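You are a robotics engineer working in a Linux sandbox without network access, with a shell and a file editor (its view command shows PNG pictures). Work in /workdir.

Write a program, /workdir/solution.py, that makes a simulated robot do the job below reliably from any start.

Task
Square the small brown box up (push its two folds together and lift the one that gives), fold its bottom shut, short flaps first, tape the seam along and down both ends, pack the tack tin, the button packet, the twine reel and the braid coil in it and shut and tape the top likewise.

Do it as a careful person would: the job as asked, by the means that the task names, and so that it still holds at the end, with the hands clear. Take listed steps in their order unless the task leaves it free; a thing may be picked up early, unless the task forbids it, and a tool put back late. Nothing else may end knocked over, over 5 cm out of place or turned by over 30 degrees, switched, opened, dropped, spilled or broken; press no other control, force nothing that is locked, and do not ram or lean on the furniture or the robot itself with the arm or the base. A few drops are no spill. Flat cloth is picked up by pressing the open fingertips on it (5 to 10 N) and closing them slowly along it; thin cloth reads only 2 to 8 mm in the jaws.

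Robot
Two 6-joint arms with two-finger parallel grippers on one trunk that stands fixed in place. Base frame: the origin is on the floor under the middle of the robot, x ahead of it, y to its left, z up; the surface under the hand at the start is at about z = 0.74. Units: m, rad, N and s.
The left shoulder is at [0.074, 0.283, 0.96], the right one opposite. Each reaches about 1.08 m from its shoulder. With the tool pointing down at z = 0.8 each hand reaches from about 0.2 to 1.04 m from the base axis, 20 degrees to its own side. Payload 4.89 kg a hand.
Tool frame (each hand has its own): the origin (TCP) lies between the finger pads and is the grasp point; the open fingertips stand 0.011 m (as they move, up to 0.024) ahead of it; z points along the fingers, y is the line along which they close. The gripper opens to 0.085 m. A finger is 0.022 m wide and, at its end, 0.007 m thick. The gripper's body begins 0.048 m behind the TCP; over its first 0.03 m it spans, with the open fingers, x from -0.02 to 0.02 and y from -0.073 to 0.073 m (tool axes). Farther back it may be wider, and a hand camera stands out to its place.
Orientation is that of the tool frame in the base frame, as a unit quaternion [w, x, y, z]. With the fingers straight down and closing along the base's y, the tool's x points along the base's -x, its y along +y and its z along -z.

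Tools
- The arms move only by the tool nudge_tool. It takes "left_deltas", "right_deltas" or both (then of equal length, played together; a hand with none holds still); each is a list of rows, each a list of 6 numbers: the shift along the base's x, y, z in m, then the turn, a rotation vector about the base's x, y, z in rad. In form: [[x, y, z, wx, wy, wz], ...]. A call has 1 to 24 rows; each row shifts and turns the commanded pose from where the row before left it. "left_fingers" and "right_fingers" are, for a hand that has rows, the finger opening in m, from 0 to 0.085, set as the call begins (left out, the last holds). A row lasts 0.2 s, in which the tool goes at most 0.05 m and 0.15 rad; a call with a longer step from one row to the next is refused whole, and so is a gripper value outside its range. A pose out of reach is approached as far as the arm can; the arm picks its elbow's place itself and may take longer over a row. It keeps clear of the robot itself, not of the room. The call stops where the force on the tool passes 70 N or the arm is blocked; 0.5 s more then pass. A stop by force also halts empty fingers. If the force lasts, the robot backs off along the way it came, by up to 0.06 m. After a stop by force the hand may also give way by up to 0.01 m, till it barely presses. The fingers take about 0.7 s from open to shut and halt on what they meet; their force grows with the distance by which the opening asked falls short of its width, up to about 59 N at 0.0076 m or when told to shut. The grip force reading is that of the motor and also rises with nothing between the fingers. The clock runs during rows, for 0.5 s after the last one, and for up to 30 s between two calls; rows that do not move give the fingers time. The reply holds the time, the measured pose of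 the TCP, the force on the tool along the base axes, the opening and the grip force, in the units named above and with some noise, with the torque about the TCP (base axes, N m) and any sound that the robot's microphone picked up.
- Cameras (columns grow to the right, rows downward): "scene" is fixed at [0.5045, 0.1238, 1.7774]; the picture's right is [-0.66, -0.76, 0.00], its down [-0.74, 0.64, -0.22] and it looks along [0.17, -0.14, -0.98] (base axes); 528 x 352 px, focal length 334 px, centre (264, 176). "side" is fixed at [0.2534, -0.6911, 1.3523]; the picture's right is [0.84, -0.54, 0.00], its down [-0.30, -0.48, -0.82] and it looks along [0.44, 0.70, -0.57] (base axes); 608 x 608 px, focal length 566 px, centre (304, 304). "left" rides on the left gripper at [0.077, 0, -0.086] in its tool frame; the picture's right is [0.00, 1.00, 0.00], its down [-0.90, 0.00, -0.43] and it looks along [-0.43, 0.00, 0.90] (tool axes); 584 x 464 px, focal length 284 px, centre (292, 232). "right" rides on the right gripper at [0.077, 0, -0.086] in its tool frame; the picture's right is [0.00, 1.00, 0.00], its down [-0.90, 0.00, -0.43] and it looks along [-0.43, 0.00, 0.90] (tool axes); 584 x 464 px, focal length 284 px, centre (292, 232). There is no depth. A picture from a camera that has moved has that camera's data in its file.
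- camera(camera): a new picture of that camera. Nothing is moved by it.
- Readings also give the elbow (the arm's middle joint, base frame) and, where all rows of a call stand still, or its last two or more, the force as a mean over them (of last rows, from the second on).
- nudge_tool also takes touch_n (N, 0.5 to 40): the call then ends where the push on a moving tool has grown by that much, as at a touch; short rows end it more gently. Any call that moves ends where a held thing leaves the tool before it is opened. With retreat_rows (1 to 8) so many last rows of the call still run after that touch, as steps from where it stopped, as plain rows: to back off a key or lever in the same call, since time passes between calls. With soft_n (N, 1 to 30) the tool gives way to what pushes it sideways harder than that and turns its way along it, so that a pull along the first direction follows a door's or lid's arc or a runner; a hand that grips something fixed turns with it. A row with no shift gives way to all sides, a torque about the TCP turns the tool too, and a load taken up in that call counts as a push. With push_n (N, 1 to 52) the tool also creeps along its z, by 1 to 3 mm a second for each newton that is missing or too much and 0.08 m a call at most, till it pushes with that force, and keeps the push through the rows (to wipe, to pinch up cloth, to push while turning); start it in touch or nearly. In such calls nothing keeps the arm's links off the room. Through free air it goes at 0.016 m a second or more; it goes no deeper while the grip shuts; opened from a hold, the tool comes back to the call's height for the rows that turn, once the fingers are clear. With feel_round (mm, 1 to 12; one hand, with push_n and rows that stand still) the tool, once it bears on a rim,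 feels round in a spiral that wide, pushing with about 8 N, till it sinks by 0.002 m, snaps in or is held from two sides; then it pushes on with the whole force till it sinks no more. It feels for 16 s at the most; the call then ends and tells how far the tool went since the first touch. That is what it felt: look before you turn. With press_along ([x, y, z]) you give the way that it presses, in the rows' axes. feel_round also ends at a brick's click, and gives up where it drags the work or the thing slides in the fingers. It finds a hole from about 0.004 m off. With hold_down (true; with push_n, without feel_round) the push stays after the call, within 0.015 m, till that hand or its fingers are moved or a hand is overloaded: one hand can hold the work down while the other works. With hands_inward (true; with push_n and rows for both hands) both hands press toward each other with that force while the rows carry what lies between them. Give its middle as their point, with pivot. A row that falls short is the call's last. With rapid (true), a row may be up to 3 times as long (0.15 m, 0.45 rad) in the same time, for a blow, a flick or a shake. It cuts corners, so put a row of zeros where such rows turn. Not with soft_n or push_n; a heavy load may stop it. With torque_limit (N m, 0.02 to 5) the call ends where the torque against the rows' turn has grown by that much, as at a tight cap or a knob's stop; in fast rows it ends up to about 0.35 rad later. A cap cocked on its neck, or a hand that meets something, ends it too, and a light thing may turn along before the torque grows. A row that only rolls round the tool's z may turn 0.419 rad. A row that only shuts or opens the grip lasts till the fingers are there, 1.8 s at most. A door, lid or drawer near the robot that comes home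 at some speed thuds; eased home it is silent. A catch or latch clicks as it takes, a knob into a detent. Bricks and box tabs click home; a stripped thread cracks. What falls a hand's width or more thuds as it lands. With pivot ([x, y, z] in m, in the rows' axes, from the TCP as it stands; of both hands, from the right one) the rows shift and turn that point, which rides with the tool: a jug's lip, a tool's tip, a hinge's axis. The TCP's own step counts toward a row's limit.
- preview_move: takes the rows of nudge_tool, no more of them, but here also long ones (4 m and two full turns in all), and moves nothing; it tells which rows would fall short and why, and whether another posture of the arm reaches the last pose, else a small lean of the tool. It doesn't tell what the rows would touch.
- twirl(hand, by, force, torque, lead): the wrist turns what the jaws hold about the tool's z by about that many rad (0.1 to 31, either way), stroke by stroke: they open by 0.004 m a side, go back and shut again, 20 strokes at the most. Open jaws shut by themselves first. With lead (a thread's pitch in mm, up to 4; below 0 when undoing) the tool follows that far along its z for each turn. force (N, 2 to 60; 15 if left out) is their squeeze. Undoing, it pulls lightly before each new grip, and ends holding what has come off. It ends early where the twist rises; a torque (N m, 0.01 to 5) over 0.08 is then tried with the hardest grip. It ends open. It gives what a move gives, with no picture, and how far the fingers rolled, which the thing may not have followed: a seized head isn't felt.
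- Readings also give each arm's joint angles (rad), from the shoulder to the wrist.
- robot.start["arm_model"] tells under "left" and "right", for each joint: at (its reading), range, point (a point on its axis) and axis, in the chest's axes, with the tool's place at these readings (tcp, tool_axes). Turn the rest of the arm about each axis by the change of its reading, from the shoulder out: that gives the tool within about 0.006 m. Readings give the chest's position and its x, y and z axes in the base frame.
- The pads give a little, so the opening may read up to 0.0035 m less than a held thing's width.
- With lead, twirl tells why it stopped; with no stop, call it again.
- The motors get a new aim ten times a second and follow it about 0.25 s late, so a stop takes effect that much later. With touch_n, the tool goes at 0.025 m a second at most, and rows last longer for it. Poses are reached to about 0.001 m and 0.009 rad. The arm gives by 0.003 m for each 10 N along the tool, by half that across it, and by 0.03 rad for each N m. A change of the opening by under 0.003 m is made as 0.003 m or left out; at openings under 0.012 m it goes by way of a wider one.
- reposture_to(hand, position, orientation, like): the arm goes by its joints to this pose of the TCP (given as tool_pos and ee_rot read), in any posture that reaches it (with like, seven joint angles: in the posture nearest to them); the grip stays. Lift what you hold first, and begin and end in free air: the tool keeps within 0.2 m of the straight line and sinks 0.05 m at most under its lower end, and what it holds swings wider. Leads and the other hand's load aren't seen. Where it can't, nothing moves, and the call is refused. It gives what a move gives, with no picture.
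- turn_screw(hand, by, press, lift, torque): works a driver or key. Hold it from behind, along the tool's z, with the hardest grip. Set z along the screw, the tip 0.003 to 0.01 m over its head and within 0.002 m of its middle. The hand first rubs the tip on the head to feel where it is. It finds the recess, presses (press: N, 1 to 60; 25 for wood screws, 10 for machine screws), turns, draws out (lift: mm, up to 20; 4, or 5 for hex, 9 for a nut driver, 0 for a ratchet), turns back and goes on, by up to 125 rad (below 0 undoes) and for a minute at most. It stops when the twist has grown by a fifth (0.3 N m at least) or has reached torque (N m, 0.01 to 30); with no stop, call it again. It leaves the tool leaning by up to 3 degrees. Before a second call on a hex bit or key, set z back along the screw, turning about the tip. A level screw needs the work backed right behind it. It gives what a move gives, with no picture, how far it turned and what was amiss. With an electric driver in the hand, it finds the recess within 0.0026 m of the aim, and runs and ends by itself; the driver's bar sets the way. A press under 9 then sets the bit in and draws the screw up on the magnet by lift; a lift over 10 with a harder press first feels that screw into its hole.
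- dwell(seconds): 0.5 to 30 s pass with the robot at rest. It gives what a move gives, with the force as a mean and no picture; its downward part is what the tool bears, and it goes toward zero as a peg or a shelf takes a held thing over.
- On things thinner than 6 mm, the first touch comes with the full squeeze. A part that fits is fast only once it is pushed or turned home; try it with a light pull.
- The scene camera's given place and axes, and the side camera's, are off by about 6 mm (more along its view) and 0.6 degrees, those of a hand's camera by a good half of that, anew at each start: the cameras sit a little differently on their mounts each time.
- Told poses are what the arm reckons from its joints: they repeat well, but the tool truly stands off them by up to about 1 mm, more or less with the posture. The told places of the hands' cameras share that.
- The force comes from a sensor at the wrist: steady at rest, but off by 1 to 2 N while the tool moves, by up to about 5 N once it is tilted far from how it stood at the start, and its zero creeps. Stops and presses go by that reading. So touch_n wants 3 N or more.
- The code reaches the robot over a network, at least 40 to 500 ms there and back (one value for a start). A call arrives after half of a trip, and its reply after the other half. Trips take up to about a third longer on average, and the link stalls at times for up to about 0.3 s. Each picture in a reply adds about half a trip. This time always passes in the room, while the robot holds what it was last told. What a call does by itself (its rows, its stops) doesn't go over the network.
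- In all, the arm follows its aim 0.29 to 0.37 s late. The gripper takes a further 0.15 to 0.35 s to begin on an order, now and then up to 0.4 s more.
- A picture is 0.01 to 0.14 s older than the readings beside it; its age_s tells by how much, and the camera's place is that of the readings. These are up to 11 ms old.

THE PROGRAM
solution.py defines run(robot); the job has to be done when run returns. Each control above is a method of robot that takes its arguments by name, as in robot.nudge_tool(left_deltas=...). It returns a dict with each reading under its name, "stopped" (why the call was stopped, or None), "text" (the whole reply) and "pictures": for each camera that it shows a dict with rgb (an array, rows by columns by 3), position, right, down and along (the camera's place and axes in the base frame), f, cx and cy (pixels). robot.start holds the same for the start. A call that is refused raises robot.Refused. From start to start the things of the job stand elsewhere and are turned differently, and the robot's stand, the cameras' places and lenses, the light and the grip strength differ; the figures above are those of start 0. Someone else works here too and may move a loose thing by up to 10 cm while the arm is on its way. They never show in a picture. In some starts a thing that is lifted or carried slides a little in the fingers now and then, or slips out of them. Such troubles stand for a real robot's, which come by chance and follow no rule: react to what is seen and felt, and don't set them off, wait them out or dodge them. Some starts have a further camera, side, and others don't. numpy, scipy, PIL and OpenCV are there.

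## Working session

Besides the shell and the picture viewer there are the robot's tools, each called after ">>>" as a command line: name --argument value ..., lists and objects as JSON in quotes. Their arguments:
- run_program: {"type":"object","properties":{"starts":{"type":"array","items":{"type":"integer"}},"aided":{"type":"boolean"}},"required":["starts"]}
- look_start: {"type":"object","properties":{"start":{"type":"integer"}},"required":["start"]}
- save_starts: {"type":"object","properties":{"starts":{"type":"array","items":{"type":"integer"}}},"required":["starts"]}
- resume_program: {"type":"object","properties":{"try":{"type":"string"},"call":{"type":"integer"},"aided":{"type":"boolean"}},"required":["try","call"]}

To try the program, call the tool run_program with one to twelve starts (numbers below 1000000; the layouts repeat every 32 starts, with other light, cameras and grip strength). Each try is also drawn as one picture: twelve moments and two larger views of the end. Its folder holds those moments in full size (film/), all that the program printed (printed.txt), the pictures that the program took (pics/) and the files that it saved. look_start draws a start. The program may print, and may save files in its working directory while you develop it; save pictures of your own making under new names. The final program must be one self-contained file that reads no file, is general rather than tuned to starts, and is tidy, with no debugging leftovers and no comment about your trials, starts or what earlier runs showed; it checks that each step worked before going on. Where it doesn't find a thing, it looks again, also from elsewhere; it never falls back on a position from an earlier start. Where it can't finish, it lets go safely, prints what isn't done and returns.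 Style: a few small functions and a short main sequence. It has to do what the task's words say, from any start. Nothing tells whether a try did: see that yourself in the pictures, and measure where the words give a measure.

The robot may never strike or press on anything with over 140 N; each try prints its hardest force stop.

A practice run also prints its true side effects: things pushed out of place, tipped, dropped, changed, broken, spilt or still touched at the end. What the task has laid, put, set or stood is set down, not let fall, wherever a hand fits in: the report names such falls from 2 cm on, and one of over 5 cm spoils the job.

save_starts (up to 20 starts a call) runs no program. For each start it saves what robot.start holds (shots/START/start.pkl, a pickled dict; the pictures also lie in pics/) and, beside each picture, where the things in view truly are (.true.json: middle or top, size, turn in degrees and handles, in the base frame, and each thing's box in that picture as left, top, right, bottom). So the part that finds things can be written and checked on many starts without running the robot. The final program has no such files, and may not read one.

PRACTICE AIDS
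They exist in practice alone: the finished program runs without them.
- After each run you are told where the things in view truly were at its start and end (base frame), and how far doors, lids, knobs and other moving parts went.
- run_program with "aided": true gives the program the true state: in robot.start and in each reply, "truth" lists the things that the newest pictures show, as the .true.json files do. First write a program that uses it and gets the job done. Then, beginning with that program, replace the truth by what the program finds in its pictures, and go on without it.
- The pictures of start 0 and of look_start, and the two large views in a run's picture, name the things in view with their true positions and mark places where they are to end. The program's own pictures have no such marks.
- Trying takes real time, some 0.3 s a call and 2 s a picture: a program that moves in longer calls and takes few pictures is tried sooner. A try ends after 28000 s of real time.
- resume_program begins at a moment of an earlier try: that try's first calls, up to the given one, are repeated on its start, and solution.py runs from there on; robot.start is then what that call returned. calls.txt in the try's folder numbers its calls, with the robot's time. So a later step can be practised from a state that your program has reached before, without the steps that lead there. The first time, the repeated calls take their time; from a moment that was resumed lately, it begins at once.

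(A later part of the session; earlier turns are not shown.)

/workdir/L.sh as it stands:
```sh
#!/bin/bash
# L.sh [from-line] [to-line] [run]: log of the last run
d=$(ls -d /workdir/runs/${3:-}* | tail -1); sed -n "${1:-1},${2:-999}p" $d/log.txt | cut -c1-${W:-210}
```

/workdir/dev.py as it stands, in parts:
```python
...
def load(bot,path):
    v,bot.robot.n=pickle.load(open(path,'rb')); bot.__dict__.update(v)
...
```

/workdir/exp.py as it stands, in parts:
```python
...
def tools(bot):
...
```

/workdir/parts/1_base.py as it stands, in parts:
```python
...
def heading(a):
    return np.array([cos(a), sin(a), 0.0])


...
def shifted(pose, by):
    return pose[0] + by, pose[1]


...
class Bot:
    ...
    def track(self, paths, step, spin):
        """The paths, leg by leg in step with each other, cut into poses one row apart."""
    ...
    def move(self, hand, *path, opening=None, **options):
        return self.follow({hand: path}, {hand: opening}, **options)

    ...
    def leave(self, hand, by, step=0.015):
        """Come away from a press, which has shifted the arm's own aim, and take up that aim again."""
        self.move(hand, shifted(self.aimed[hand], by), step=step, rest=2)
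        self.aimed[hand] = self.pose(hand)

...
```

```bash
cd /workdir; grep "inhand\|!!\|FIT.* box" runs/042_start5/log.txt | sed -n '25,110p' | cut -c1-135 | sed 's/  */ /g; s/(\[/[/'
```

```text
133 0 y-394.3 z-114.5 lean90.3 Ft-1.4 Fz0.5 inhand[ 6. 0. -21.] [0.727, -0.26], -15.0)
 FIT3 box [0.724, -0.258, 74.062, 43.562] q=0.75 err[-3 2]
 FIT4 box [0.724, -0.258, 74.062, 44.5] q=0.78 err[-3 2]
158 0 y-139.3 z-65.0 lean-10.3 Ft1.4 Fz-6.0 inhand[-1. -0. -1.] [0.726, -0.26], -15.0)
159 0 y-115.2 z-65.0 lean-9.6 Ft0.1 Fz-5.1 inhand[-1. 1. -1.] [0.726, -0.26], -15.0)
160 [-1. 0.3 0. ] y-113.5 z-66.0 lean-8.2 Ft-4.3 Fz-5.8 inhand[-1. 0. -1.] [0.725, -0.26], -15.0)
161 [-1. 0.3 0. ] y-111.1 z-7.7 lean-7.9 Ft-5.9 Fz-7.5 inhand[-1. 1. -1.] [0.725, -0.26], -15.0)
162 0 y-101.6 z16.7 lean-10.1 Ft1.0 Fz-6.2 inhand[-1. 1. -1.] [0.725, -0.26], -15.0)
163 0 y-98.8 z17.7 lean-10.0 Ft0.1 Fz-6.4 inhand[-1. 1. -2.] [0.725, -0.26], -15.0)
164 [-0. -0. -1.] y-95.8 z10.3 lean-10.7 Ft-0.2 Fz4.1 inhand[-1. 0. -1.] [0.725, -0.26], -15.0)
165 [-0. -0. -1.] y-0.7 z10.6 lean-10.8 Ft-1.1 Fz6.1 inhand[-1. 0. -1.] [0.725, -0.26], -15.0)
166 0 y-2.7 z12.6 lean-10.0 Ft0.6 Fz-6.1 inhand[-1. 0. -1.] [0.725, -0.26], -15.0)
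172 0 y-1.5 z12.8 lean52.5 Ft0.4 Fz-6.4 inhand[-1. -0. -1.] [0.725, -0.26], -15.0)
173 [-0. -0. -1.] y-6.7 z10.6 lean55.1 Ft1.7 Fz2.3 inhand[-1. 0. -1.] [0.725, -0.261], -15.0)
174 [-0. -0. -1.] y91.5 z8.2 lean55.7 Ft-0.7 Fz2.8 inhand[-2. 1. -0.] [0.725, -0.26], -15.0)
175 0 y116.1 z-2.1 lean52.9 Ft0.9 Fz-6.6 inhand[-2. 1. -0.] [0.725, -0.26], -15.0)
176 0 y118.0 z-9.1 lean53.1 Ft0.9 Fz-6.3 inhand[-1. 0. -0.] [0.725, -0.26], -15.0)
177 [ 1. -0.3 -0. ] y115.0 z-12.4 lean51.9 Ft6.2 Fz-5.2 inhand[-1. 0. -0.] [0.726, -0.26], -15.0)
178 [ 1. -0.3 -0. ] y114.0 z-70.4 lean51.4 Ft7.2 Fz-4.9 inhand[-0. -0. -0.] [0.726, -0.26], -15.0)
179 0 y116.9 z-67.4 lean39.2 Ft15.3 Fz-0.8 inhand[-1. -0. -1.] [0.727, -0.26], -15.0)
180 0 y119.2 z-65.7 lean34.9 Ft20.3 Fz4.5 inhand[-1. -1. -0.] [0.729, -0.26], -15.0)
181 0 y121.1 z-63.7 lean31.0 Ft24.7 Fz9.0 inhand[-1. -2. -1.] [0.729, -0.26], -15.0)
182 0 y136.3 z-65.5 lean33.2 Ft0.1 Fz-5.6 inhand[-1. -0. 0.] [0.729, -0.26], -15.0)
183 0 y143.7 z40.6 lean33.2 Ft0.7 Fz-6.5 inhand[-1. -0. -0.] [0.729, -0.26], -15.0)
186 0 y-1.2 z60.0 lean0.2 Ft0.5 Fz-5.9 inhand[-0. -1. -0.] [0.728, -0.26], -15.0)
!! Trouble: the tape is not stuck in one piece
187 0 y-0.0 z160.1 lean-0.1 Ft1.2 Fz-6.9 inhand[-1. -0. -0.] [0.728, -0.26], -15.0)
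195 0 y-261.9 z-138.4 lean90.2 Ft-1.0 Fz-1.9 inhand[-1. 1. -1.] [0.728, -0.26], -15.0)
 FIT7 box [0.725, -0.258, 75.312, 29.5] q=0.74 err[-3 2]
218 0 y-139.5 z-65.5 lean-10.1 Ft0.5 Fz-6.2 inhand[-0. 0. -1.] [0.728, -0.26], -15.0)
219 0 y-115.6 z-65.2 lean-9.6 Ft-0.0 Fz-5.7 inhand[-0. 0. -0.] [0.728, -0.26], -15.0)
220 [-1. 0.3 0. ] y-114.8 z-66.6 lean-8.3 Ft-6.1 Fz-6.4 inhand[ 0. 0. -1.] [0.727, -0.26], -15.0)
221 [-1. 0.3 0. ] y-112.4 z-8.1 lean-8.1 Ft-5.5 Fz-6.6 inhand[-0. 1. -1.] [0.726, -0.26], -15.0)
222 0 y-103.5 z16.4 lean-10.2 Ft0.3 Fz-6.2 inhand[-0. 1. -1.] [0.727, -0.26], -15.0)
223 0 y-98.2 z16.8 lean-10.1 Ft-0.7 Fz-6.2 inhand[ 0. 0. -1.] [0.727, -0.26], -15.0)
224 [-0. -0. -1.] y-97.1 z11.3 lean-10.5 Ft-0.6 Fz4.1 inhand[ 0. 1. -0.] [0.727, -0.26], -15.0)
225 [-0. -0. -1.] y-2.2 z11.7 lean-10.5 Ft-0.9 Fz4.4 inhand[ 1. 0. -0.] [0.727, -0.26], -15.0)
226 0 y-4.0 z13.2 lean-9.8 Ft0.6 Fz-5.9 inhand[ 0. 0. -0.] [0.727, -0.26], -15.0)
231 0 y-2.0 z14.6 lean52.7 Ft1.3 Fz-6.5 inhand[ 3. -0. -2.] [0.727, -0.26], -15.0)
232 [-0. -0. -1.] y-7.4 z12.8 lean55.0 Ft2.0 Fz3.3 inhand[ 2. 0. -2.] [0.727, -0.26], -15.0)
233 [-0. -0. -1.] y91.5 z8.6 lean55.7 Ft0.2 Fz4.4 inhand[ 2. 2. -1.] [0.727, -0.26], -15.0)
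234 0 y115.9 z2.9 lean53.6 Ft6.7 Fz2.3 inhand[ 2. 1. -0.] [0.727, -0.26], -15.0)
235 0 y119.3 z-13.7 lean52.2 Ft0.9 Fz-5.4 inhand[ 2. -0. -0.] [0.727, -0.26], -15.0)
236 [ 1. -0.3 -0. ] y116.4 z-16.4 lean51.3 Ft5.5 Fz-5.5 inhand[ 3. -0. -1.] [0.727, -0.26], -15.0)
237 [ 1. -0.3 -0. ] y115.0 z-72.6 lean51.1 Ft6.4 Fz-5.6 inhand[ 3. -0. -0.] [0.728, -0.26], -15.0)
238 0 y119.6 z-70.2 lean38.7 Ft18.0 Fz0.2 inhand[ 3. -1. 0.] [0.728, -0.26], -15.0)
239 0 y120.5 z-68.1 lean34.6 Ft22.1 Fz6.9 inhand[ 3. -1. 0.] [0.728, -0.26], -15.0)
240 0 y120.8 z-66.2 lean30.6 Ft22.9 Fz10.3 inhand[ 3. -1. 0.] [0.738, -0.26], -12.0)
241 0 y139.0 z-69.0 lean32.3 Ft0.4 Fz-5.2 inhand[ 2. -1. -0.] [0.738, -0.261], -12.0)
242 0 y144.7 z40.6 lean33.2 Ft0.1 Fz-6.4 inhand[ 2. -1. -0.] [0.737, -0.26], -12.0)
245 0 y-1.3 z59.3 lean0.4 Ft0.2 Fz-6.1 inhand[ 2. -1. -0.] [0.736, -0.26], -12.0)
!! Trouble: the tape is not stuck in one piece
246 0 y-0.6 z160.1 lean0.3 Ft0.3 Fz-6.3 inhand[ 3. -0. -0.] [0.736, -0.26], -12.0)
254 0 y-253.2 z-138.0 lean90.4 Ft0.1 Fz-2.4 inhand[ 3. 0. -1.] [0.736, -0.26], -12.0)
 FIT10 box [0.734, -0.258, 78.906, 28.188] q=0.76 err[-2 2]
!! Trouble: right hand out of reach, approached as far as the arm can
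!! Not done: tape the bottom
```

View /workdir/runs/042_start5/film.png

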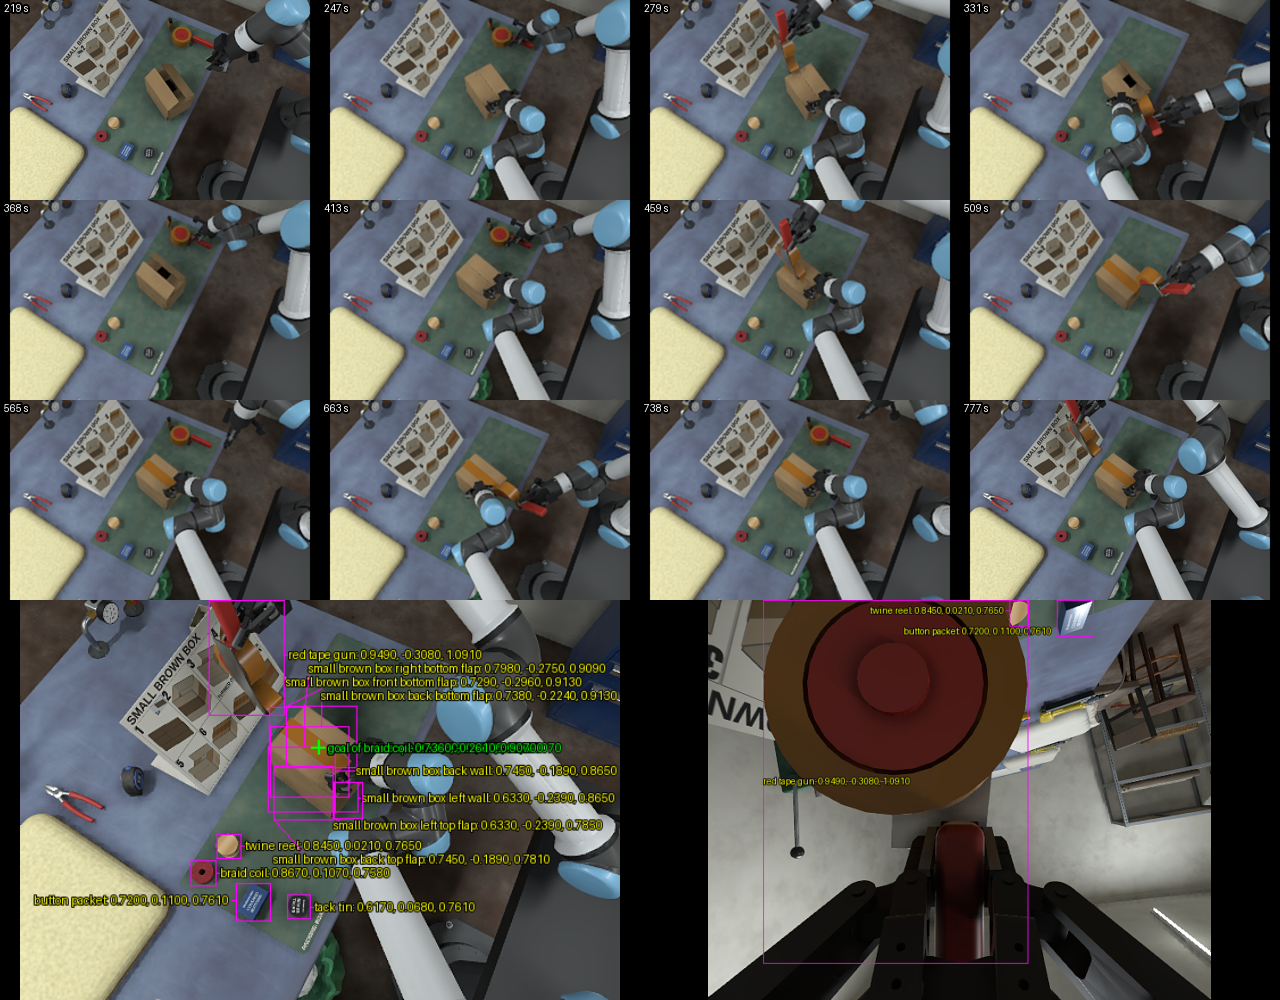

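```bash
cd /workdir; grep "HEARD" runs/042_start5/log.txt | sed 's/|r.*HEARD/HEARD/; s/gun\[.*//' | tr '\n' ';'; echo; python3 - <<'E'
import cv2,pickle,numpy as np
ims=[pickle.load(open('runs/042_start5/fit%02d.pkl'%i,'rb'))[0]['rgb'][20:275,170:420,::-1] for i in (4,7,10)]
cv2.imwrite('v/a.png',cv2.resize(np.clip(np.hstack(ims)*1.5,0,255).astype(np.uint8),None,fx=2.1,fy=2.1,interpolation=cv2.INTER_CUBIC))
E
```

```text
161 t445 run_tape:795 HEARD rip, rip ;162 t448 run_tape:796 HEARD rip ;165 t457 run_tape:801 HEARD rip, rip, rip ;173 t478 run_tape:809 HEARD rip ;174 t483 run_tape:809 HEARD rip, rip, rip ;177 t491 run_tape:812 HEARD rip ;178 t494 run_tape:812 HEARD rip ;183 t503 run_tape:820 HEARD snap ;221 t616 run_tape:795 HEARD rip, rip ;222 t618 run_tape:796 HEARD rip ;225 t628 run_tape:801 HEARD rip, rip, rip ;231 t643 run_tape:806 HEARD rip ;233 t652 run_tape:809 HEARD rip, rip, rip ;236 t659 run_tape:812 HEARD rip ;237 t663 run_tape:812 HEARD rip ;242 t672 run_tape:820 HEARD snap ;
```

View /workdir/v/a.png

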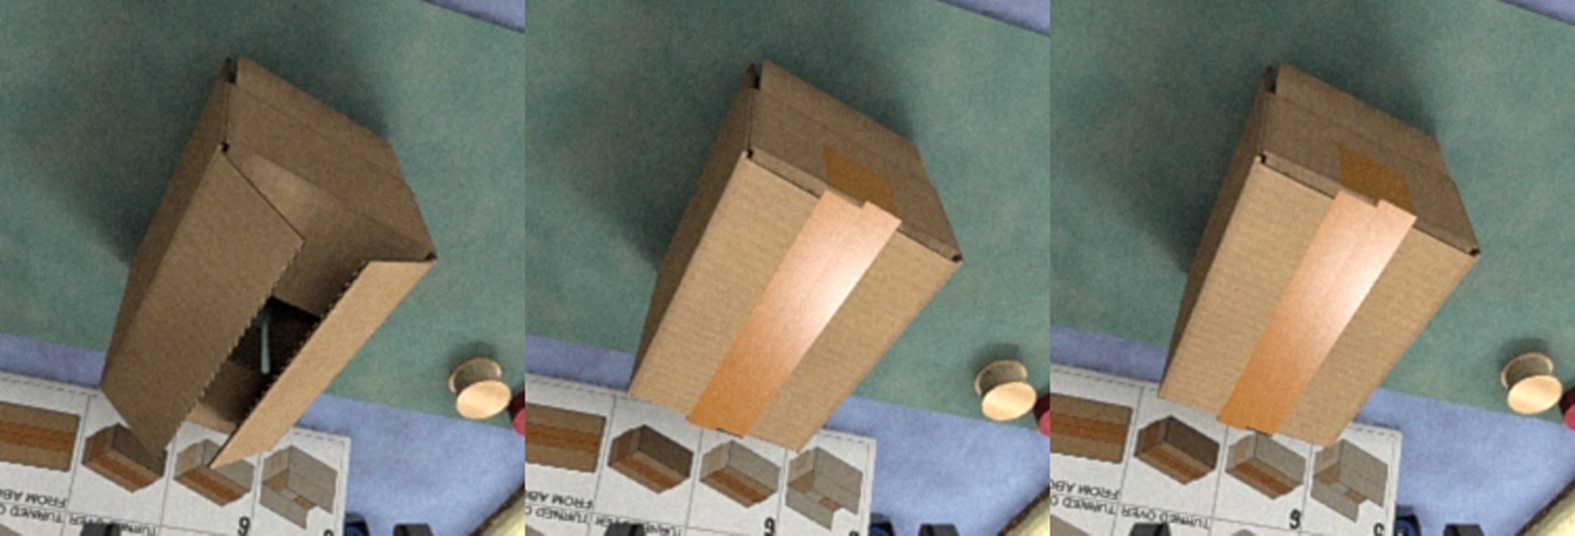

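```bash
cd /workdir
cat > solution.py <<'E'
import sys; sys.path.insert(0,'/workdir')
from exp import *
@guarded
def run(bot):
    load(bot,'/workdir/runs/037_start5/ck_4.pkl'); bot.box=bot.box._replace(place=np.array([0.724,-0.258,74.06])); bot.robot.n=176; bot.holding.add('right'); bot.robot.quiet=True
    along,top,end,roller,now=tools(bot); P=dict(push_n=8,press_along=list(-along))
    def strip(low,x=0,cut=True):
        R=lambda y,z,l: shifted(roller(y,top+z,l),x*heading(bot.box.place[2]))
        bot.move('right',R(.122,-.009,53),step=.008,spin=4); bot.move('right',bot.aimed['right'],rest=12,**P)
        bot.move('right',shifted(bot.aimed['right'],(low+.012)*Z),step=.005,rest=1,**P); y,z=now('down x=%.0f'%(x*1000)); z-=top
        bot.aimed['right']=R(y,z,53)
        for lean in (49,46,44,42,40,37):
            bot.move('right',R(y,z,lean),step=.006,spin=4); h=bot.sounds; now(lean)
            if 'snap' in h: break
        bot.leave('right',.03*along); now('left')
        if 'snap' not in h: bot.move('right',R(.15,.07,50),step=.015,spin=4); now('tear')
        bot.move('right',R(.14,-.009,53),step=.015,spin=4)
    for low,x in ((-.05,0),(-.06,0),(-.066,0),(-.05,-.009),(-.05,-.013)): strip(low,x)
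E
```

```text
(no output)
```

>>> resume_program --try "042_start5" --call 176 --aided true

```text
start 5: the program ran to its end; ended at 591 s after 60 calls; force stops 1, the hardest at 89 N; side effects: none; picture: runs/043_start5/film.png
truly, at the start (base frame, m): small brown box middle [0.725, -0.21, 0.748], turned -90.0 degrees; tack tin middle [0.617, 0.068, 0.761], turned 115.0 degrees; small brown box inside top [0.683, -0.21, 0.819], turned -90.0 degrees; button packet middle [0.72, 0.11, 0.761], turned -90.0 degrees; twine reel middle [0.845, 0.021, 0.765], turned 82.0 degrees; braid coil middle [0.867, 0.107, 0.758], turned -62.0 degrees; small brown box back wall middle [0.725, -0.35, 0.757], turned to 178.0 degrees (shut 90.0, open 0.0); small brown box back bottom flap middle [0.641, -0.35, 0.757], turned to 0.0 degrees (shut 90.0, open 0.0); small brown box back top flap middle [0.809, -0.35, 0.757], turned to 0.0 degrees (shut 90.0, open 0.0); packing board middle [0.73, -0.28, 0.743], turned -90.0 degrees; red tape gun middle [0.728, -0.605, 0.775], turned 0.0 degrees; small brown box front bottom flap middle [0.641, -0.21, 0.748], turned to 0.0 degrees (shut 90.0, open 0.0); small brown box left wall middle [0.725, -0.18, 0.754], turned to 2.0 degrees (shut 90.0, open 0.0); small brown box left bottom flap middle [0.645, -0.18, 0.754], turned to 0.0 degrees (shut 90.0, open 0.0); small brown box front top flap middle [0.809, -0.21, 0.748], turned to 0.0 degrees (shut 90.0, open 0.0); small brown box left top flap middle [0.805, -0.18, 0.754], turned to 0.0 degrees (shut 90.0, open 0.0)
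truly, at the end (base frame, m): small brown box middle [0.632, -0.295, 0.865], turned -27.0 degrees; tack tin middle [0.617, 0.068, 0.761], turned 115.0 degrees; small brown box inside top [0.665, -0.231, 0.907], turned -27.0 degrees; button packet middle [0.72, 0.11, 0.761], turned -90.0 degrees; twine reel middle [0.845, 0.021, 0.765], turned 82.0 degrees; braid coil middle [0.867, 0.107, 0.758], turned -62.0 degrees; small brown box back bottom flap middle [0.685, -0.201, 0.913], turned to 90.3 degrees (shut 90.0, open 0.0); small brown box back wall middle [0.702, -0.169, 0.865], turned to 91.7 degrees (shut 90.0, open 0.0); small brown box right bottom flap middle [0.726, -0.261, 0.909], turned to 90.1 degrees (shut 90.0, open 0.0); small brown box front bottom flap middle [0.649, -0.263, 0.913], turned to 90.3 degrees (shut 90.0, open 0.0); small brown box left bottom flap middle [0.608, -0.202, 0.909], turned to 90.1 degrees (shut 90.0, open 0.0); small brown box right wall middle [0.758, -0.278, 0.865], turned to 88.3 degrees (shut 90.0, open 0.0); small brown box left wall middle [0.577, -0.185, 0.865], turned to 88.3 degrees (shut 90.0, open 0.0); small brown box back top flap middle [0.702, -0.168, 0.781], turned to -1.3 degrees (shut 90.0, open 0.0); small brown box right top flap middle [0.758, -0.279, 0.785], turned to -0.0 degrees (shut 90.0, open 0.0); small brown box left top flap middle [0.577, -0.185, 0.785], turned to 0.0 degrees (shut 90.0, open 0.0)
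truly, parts that move: small brown box back wall turns from 90 (shut) to 0 (open) degrees: 178 at the start, 91 to 178 on the way, 91.7 at the end; small brown box back bottom flap turns from 90 (shut) to 0 (open) degrees: 0 at the start, 0 to 90.4 on the way, 90.3 at the end; small brown box back top flap turns from 90 (shut) to 0 (open) degrees: 0 at the start, -1.9 to 1.1 on the way, -1.3 at the end; small brown box front bottom flap turns from 90 (shut) to 0 (open) degrees: 0 at the start, 0 to 90.3 on the way, 90.3 at the end; small brown box left wall turns from 90 (shut) to 0 (open) degrees: 2 at the start, 2 to 89 on the way, 88.3 at the end; small brown box left bottom flap turns from 90 (shut) to 0 (open) degrees: 0 at the start, 0 to 90.2 on the way, 90.1 at the end; small brown box front top flap turns from 90 (shut) to 0 (open) degrees: 0 at the start, 0 to 3.7 on the way, 3.6 at the end; small brown box left top flap turns from 90 (shut) to 0 (open) degrees: 0 at the start, 0 to 0 on the way, 0 at the end
```

```bash
cd /workdir; ./L.sh | sed 's/  */ /g; s/(\[.*//'
```

```text
179 down x=0 y98.3 z-47.5 lean53.1 Ft1.1 Fz-2.0 
180 49 y98.1 z-47.6 lean49.2 Ft0.9 Fz-2.2 
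181 46 y98.6 z-48.2 lean45.9 Ft1.0 Fz-2.6 
182 44 y97.6 z-48.1 lean44.2 Ft0.3 Fz-1.8 
183 42 y97.5 z-47.3 lean42.2 Ft0.9 Fz-2.0 
184 40 y98.1 z-47.7 lean40.0 Ft1.4 Fz-2.0 
185 37 y97.6 z-47.8 lean37.2 Ft0.4 Fz-2.2 
186 left y127.5 z-47.7 lean37.2 Ft-0.0 Fz-1.7 
187 tear y150.5 z68.9 lean49.6 Ft0.7 Fz-2.6 
191 down x=0 y96.7 z-57.9 lean52.7 Ft1.7 Fz-2.2 
192 49 y97.9 z-58.0 lean48.6 Ft1.4 Fz-3.1 
193 46 y96.5 z-57.5 lean45.8 Ft0.4 Fz-2.2 
194 44 y97.2 z-58.4 lean43.7 Ft1.8 Fz-3.3 
195 42 y95.8 z-56.8 lean42.1 Ft1.2 Fz-1.8 
196 40 y96.6 z-58.0 lean39.8 Ft0.8 Fz-2.7 
197 37 y97.1 z-57.5 lean36.7 Ft1.2 Fz-2.5 
198 left y126.5 z-57.0 lean36.8 Ft-0.1 Fz-0.9 
199 tear y150.0 z69.3 lean50.0 Ft0.4 Fz-2.4 
203 down x=0 y99.1 z-63.9 lean53.0 Ft0.7 Fz-2.6 
204 49 y99.0 z-63.5 lean49.0 Ft0.8 Fz-2.1 
205 46 y98.8 z-63.4 lean46.1 Ft0.4 Fz-2.7 
206 44 y98.7 z-63.6 lean44.0 Ft1.6 Fz-2.1 
207 42 y97.8 z-62.3 lean42.4 Ft0.6 Fz-2.4 
208 40 y98.0 z-63.2 lean40.2 Ft1.0 Fz-1.9 
209 37 y98.4 z-63.4 lean37.1 Ft0.9 Fz-2.4 
210 left y128.1 z-62.8 lean37.2 Ft0.1 Fz-1.6 
211 tear y150.5 z69.8 lean49.9 Ft1.1 Fz-2.3 
215 down x=-9 y99.2 z-48.0 lean52.9 Ft1.4 Fz-2.1 
216 49 y99.6 z-47.8 lean48.7 Ft1.2 Fz-2.5 
217 46 y99.6 z-47.3 lean45.9 Ft0.3 Fz-2.7 
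218 44 y99.6 z-47.4 lean43.9 Ft0.6 Fz-3.2 
219 42 y98.8 z-46.9 lean42.1 Ft0.9 Fz-2.6 
220 40 y98.6 z-47.5 lean40.1 Ft2.0 Fz-2.7 
221 37 y98.9 z-47.0 lean36.8 Ft0.7 Fz-2.7 
222 left y128.8 z-47.1 lean37.0 Ft0.8 Fz-2.4 
223 tear y150.1 z69.4 lean49.9 Ft0.9 Fz-2.6 
227 down x=-13 y102.4 z-48.1 lean52.9 Ft0.6 Fz-2.4 
228 49 y101.3 z-46.8 lean49.1 Ft1.2 Fz-2.5 
229 46 y102.4 z-47.4 lean46.1 Ft1.1 Fz-2.7 
230 44 y101.8 z-47.4 lean44.0 Ft0.9 Fz-2.7 
231 42 y101.6 z-47.3 lean42.1 Ft0.7 Fz-2.0 
232 40 y102.0 z-47.3 lean40.0 Ft1.2 Fz-3.0 
233 37 y102.5 z-47.3 lean36.8 Ft0.6 Fz-2.6 
234 left y131.9 z-48.0 lean37.0 Ft0.4 Fz-1.9 
235 tear y150.6 z70.0 lean49.8 Ft0.9 Fz-2.7 
```

```bash
cd /workdir && wc -l parts/* && cat parts/1_base.py
```

```text
  217 parts/1_base.py
  204 parts/2_vision.py
  211 parts/3_square.py
  211 parts/4_shut.py
  135 parts/5_pack.py
   57 parts/6_main.py
 1035 total
"""Square a flat carton, shut and tape its bottom, pack four things, shut and tape its top.

Angles are in degrees.  A place on the table is (x, y, yaw); a hand's pose is (position, axes).
"""
import itertools
from collections import namedtuple
from functools import partial

import cv2
import numpy as np
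from scipy.spatial.transform import Rotation

X, Y, Z = np.eye(3)
DOWN = np.diag([-1.0, 1.0, -1.0])
SIDE = {'left': 1, 'right': -1}
CAMERA = np.array([0.077, 0, -0.086])  # in the tool frame
BOARD_TOP = 0.746

# The carton's inner size, its flaps and the thickness of its card.
LENGTH, WIDTH, WALL, FLAP, CARD = 0.2, 0.14, 0.096, 0.07, 0.004

# The carton lying on a wall, open toward the robot: that wall's place, the angle of the side walls,
# the widths of that wall and of the side walls, and how far the carton reaches beyond its middle.
Lying = namedtuple('Lying', 'place angle under side far', defaults=(1.2, LENGTH, WIDTH, WALL / 2 + FLAP))

# The standing carton: its place (x across it, y along it), the height of its walls' upper edge
# and the angles of its short and long upper flaps (0 upright, 90 shut).
Box = namedtuple('Box', 'place rim short long')


class Failed(Exception):
    """A step could not be done."""


# ---------------------------------------------------------------- geometry

def sin(a):
    return np.sin(np.radians(a))


def cos(a):
    return np.cos(np.radians(a))


def heading(a):
    return np.array([cos(a), sin(a), 0.0])


def bearing(v):
    return np.degrees(np.arctan2(v[1], v[0]))


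def apart(a, b):
    return np.hypot(a[0] - b[0], a[1] - b[1])


def turn(axis, a):
    return Rotation.from_rotvec(np.radians(a) * axis).as_matrix()


def at(place, x=0.0, y=0.0, z=0.0):
    """A point given in the axes of a place on the board."""
    return np.array([place[0], place[1], BOARD_TOP]) + turn(Z, place[2]) @ (x, y, z)


def aim(azimuth, pitch, roll=0):
    """Axes of a hand that points to the azimuth, pitched down; at roll 0 its camera trails."""
    return turn(Z, azimuth) @ turn(Y, pitch - 90) @ DOWN @ turn(Z, roll)


def shifted(pose, by):
    return pose[0] + by, pose[1]


def fingertips(point, axes, opening, *normals):
    """Pose in which the fingertips just touch the planes through the point with these normals."""
    ahead = np.interp(opening, [0.024, 0.05, 0.068, 0.085], [0.0235, 0.021, 0.017, 0.011])
    half = (0.011, opening / 2 + 0.007)
    return point - ahead * axes[:, 2] + sum(n * (np.abs(n @ axes[:, :2]) @ half) for n in normals), axes


def shoulder(hand):
    return np.array([0.06, 0.42 * SIDE[hand], 0.96])


def wrist_angles(hand, pose):
    """Azimuth of the arm's plane, then the pitch, swing and roll of the tool against that plane (rad)."""
    wrist = pose[0] - 0.242 * pose[1][:, 2] - shoulder(hand)
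    plane = np.arctan2(wrist[1], wrist[0]) + SIDE[hand] * np.arcsin(0.134 / np.hypot(*wrist[:2]))
    return np.r_[plane, Rotation.from_matrix(turn(Z, -np.degrees(plane)) @ pose[1] @ DOWN).as_euler('YXZ')]


def reaches(hand, pose):
    """Whether the arm takes this pose with some room left at the elbow and the wrist."""
    plane, pitch, swing, roll = np.degrees(wrist_angles(hand, pose))
    joint = pose[0] - 0.242 * pose[1][:, 2] - 0.1 * (cos(pitch) * heading(plane) - sin(pitch) * Z) - shoulder(hand)
    return np.hypot(joint @ heading(plane), joint[2]) < 0.807 and abs(swing) < 60 and abs(roll) < 168


def between(hand, start, end, count):
    """Poses from start to end, turning as the wrist does, so that no joint runs into its limit."""
    angles = np.linspace(wrist_angles(hand, start), wrist_angles(hand, end), count + 1)[1:]
    axes = (Rotation.from_euler('z', angles[:, :1]) * Rotation.from_euler('YXZ', angles[:, 1:])).as_matrix() @ DOWN
    return list(zip(np.linspace(start[0], end[0], count + 1)[1:], axes))


def rows(poses):
    """The steps from each pose to the next, as nudge_tool takes them."""
    return np.array([np.r_[b[0] - a[0], Rotation.from_matrix(b[1] @ a[1].T).as_rotvec()]
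                     for a, b in zip(poses, poses[1:])])


# ---------------------------------------------------------------- moving

class Bot:
    """The robot, with the last aim of each hand and what is known of its cameras and of the things."""

    def __init__(self, robot):
        self.robot, self.reply = robot, robot.start
        self.aimed = {hand: self.pose(hand) for hand in SIDE}
        self.holding = set()
        self.sounds = ''
        self.mount = {hand: np.zeros(3) for hand in SIDE}
        self.board = np.array([0.8, -0.2, 0.0])
        self.box = None
        self.loose = {}  # last seen places of the tape gun and of the things yet to be packed
        self.gun_home = None  # where the tape gun goes back to, while it is in use

    def pose(self, hand):
        w, x, y, z = self.reply[hand + '_ee_rot']
        return np.array(self.reply[hand + '_tool_pos']), Rotation.from_quat([x, y, z, w]).as_matrix()

    def force(self, hand):
        return np.array(self.reply[hand + '_contact_force'])

    def track(self, paths, step, spin):
        """The paths, leg by leg in step with each other, cut into poses one row apart."""
        track = {hand: [self.aimed[hand]] for hand in paths}
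        for ends in zip(*paths.values()):
            count, excess = 0, 2
            while excess > 1:
                count = max(count + 1, int(count * excess))
                legs = {hand: between(hand, track[hand][-1], end, count) for hand, end in zip(paths, ends)}
                steps = np.vstack([rows(track[hand][-1:] + legs[hand]) for hand in paths]).reshape(-1, 2, 3)
                excess = (np.linalg.norm(steps, axis=2) / (step, np.radians(spin))).max()
            for hand in paths:
                track[hand] += legs[hand]
        return {hand: poses[1:] for hand, poses in track.items()}

    def follow(self, paths, openings, step=0.04, spin=8, rest=0, **options):
        """Take the hands along their paths; tells whether a touch ended the move."""
        track = {hand: poses + poses[-1:] * rest for hand, poses in self.track(paths, step, spin).items()}
        fingers = {hand + '_fingers': width for hand, width in openings.items() if width is not None}
        while all(track.values()):
            deltas = {hand + '_deltas': rows([self.aimed[hand]] + track[hand][:24]).tolist() for hand in track}
            self.reply = self.robot.nudge_tool(**deltas, **fingers, **options)
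            self.sounds += self.reply.get('heard') or ''
            stop = self.reply['stopped'] or next((key for key in self.reply if 'out of reach' in key), None)
            fingers = {}
            if not stop:
                self.aimed.update({hand: poses[:24][-1] for hand, poses in track.items()})
                track = {hand: poses[24:] for hand, poses in track.items()}
                continue
            self.aimed.update({hand: self.pose(hand) for hand in track})
            if 'force on the tool changed' in stop:
                return True
            if 'left the tool' not in stop:
                raise Failed(stop)
            if self.holding & set(track):
                self.holding -= set(track)
                raise Failed('it slipped out of the fingers')
            done = np.argmin(sum(np.array([np.linalg.norm(p - self.aimed[hand][0]) for p, _ in track[hand][:24]])
                                 for hand in track))
            track = {hand: poses[done:] for hand, poses in track.items()}
        return False

    def move(self, hand, *path, opening=None, **options):
        return self.follow({hand: path}, {hand: opening}, **options)

    def move_both(self, *path, openings=(None, None), **options):
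        """Each point of the path is a pair: the left hand's pose and the right hand's."""
        return self.follow(dict(zip(SIDE, zip(*path))), dict(zip(SIDE, openings)), **options)

    def feel(self, hand, pose, force=4):
        """Go slowly toward the pose; tells whether the hand met something."""
        return self.move(hand, pose, step=0.005, touch_n=force)

    def press(self, hand, force):
        """Bear down from where the hand is and stay so."""
        self.move(hand, self.aimed[hand], rest=8, push_n=force, press_along=[0, 0, -1], hold_down=True)
        self.aimed[hand] = self.pose(hand)

    def leave(self, hand, by, step=0.015):
        """Come away from a press, which has shifted the arm's own aim, and take up that aim again."""
        self.move(hand, shifted(self.aimed[hand], by), step=step, rest=2)
        self.aimed[hand] = self.pose(hand)

    def grip(self, hand, opening):
        self.move(hand, self.aimed[hand], opening=opening, rest=5)
        self.holding.add(hand)

    def release(self, hand, opening):
        self.holding.discard(hand)
        self.move(hand, self.aimed[hand], opening=opening, rest=4)

    def wait(self, seconds):
        self.reply = self.robot.dwell(seconds=seconds)

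    def heard(self, sound):
        """Whether this sound came since the last time of asking."""
        sounds, self.sounds = self.sounds, ''
        return sound in sounds

    def park(self, hand):
        self.move(hand, (shoulder(hand) + (0.46, 0.02 * SIDE[hand], 0.15), DOWN))
```

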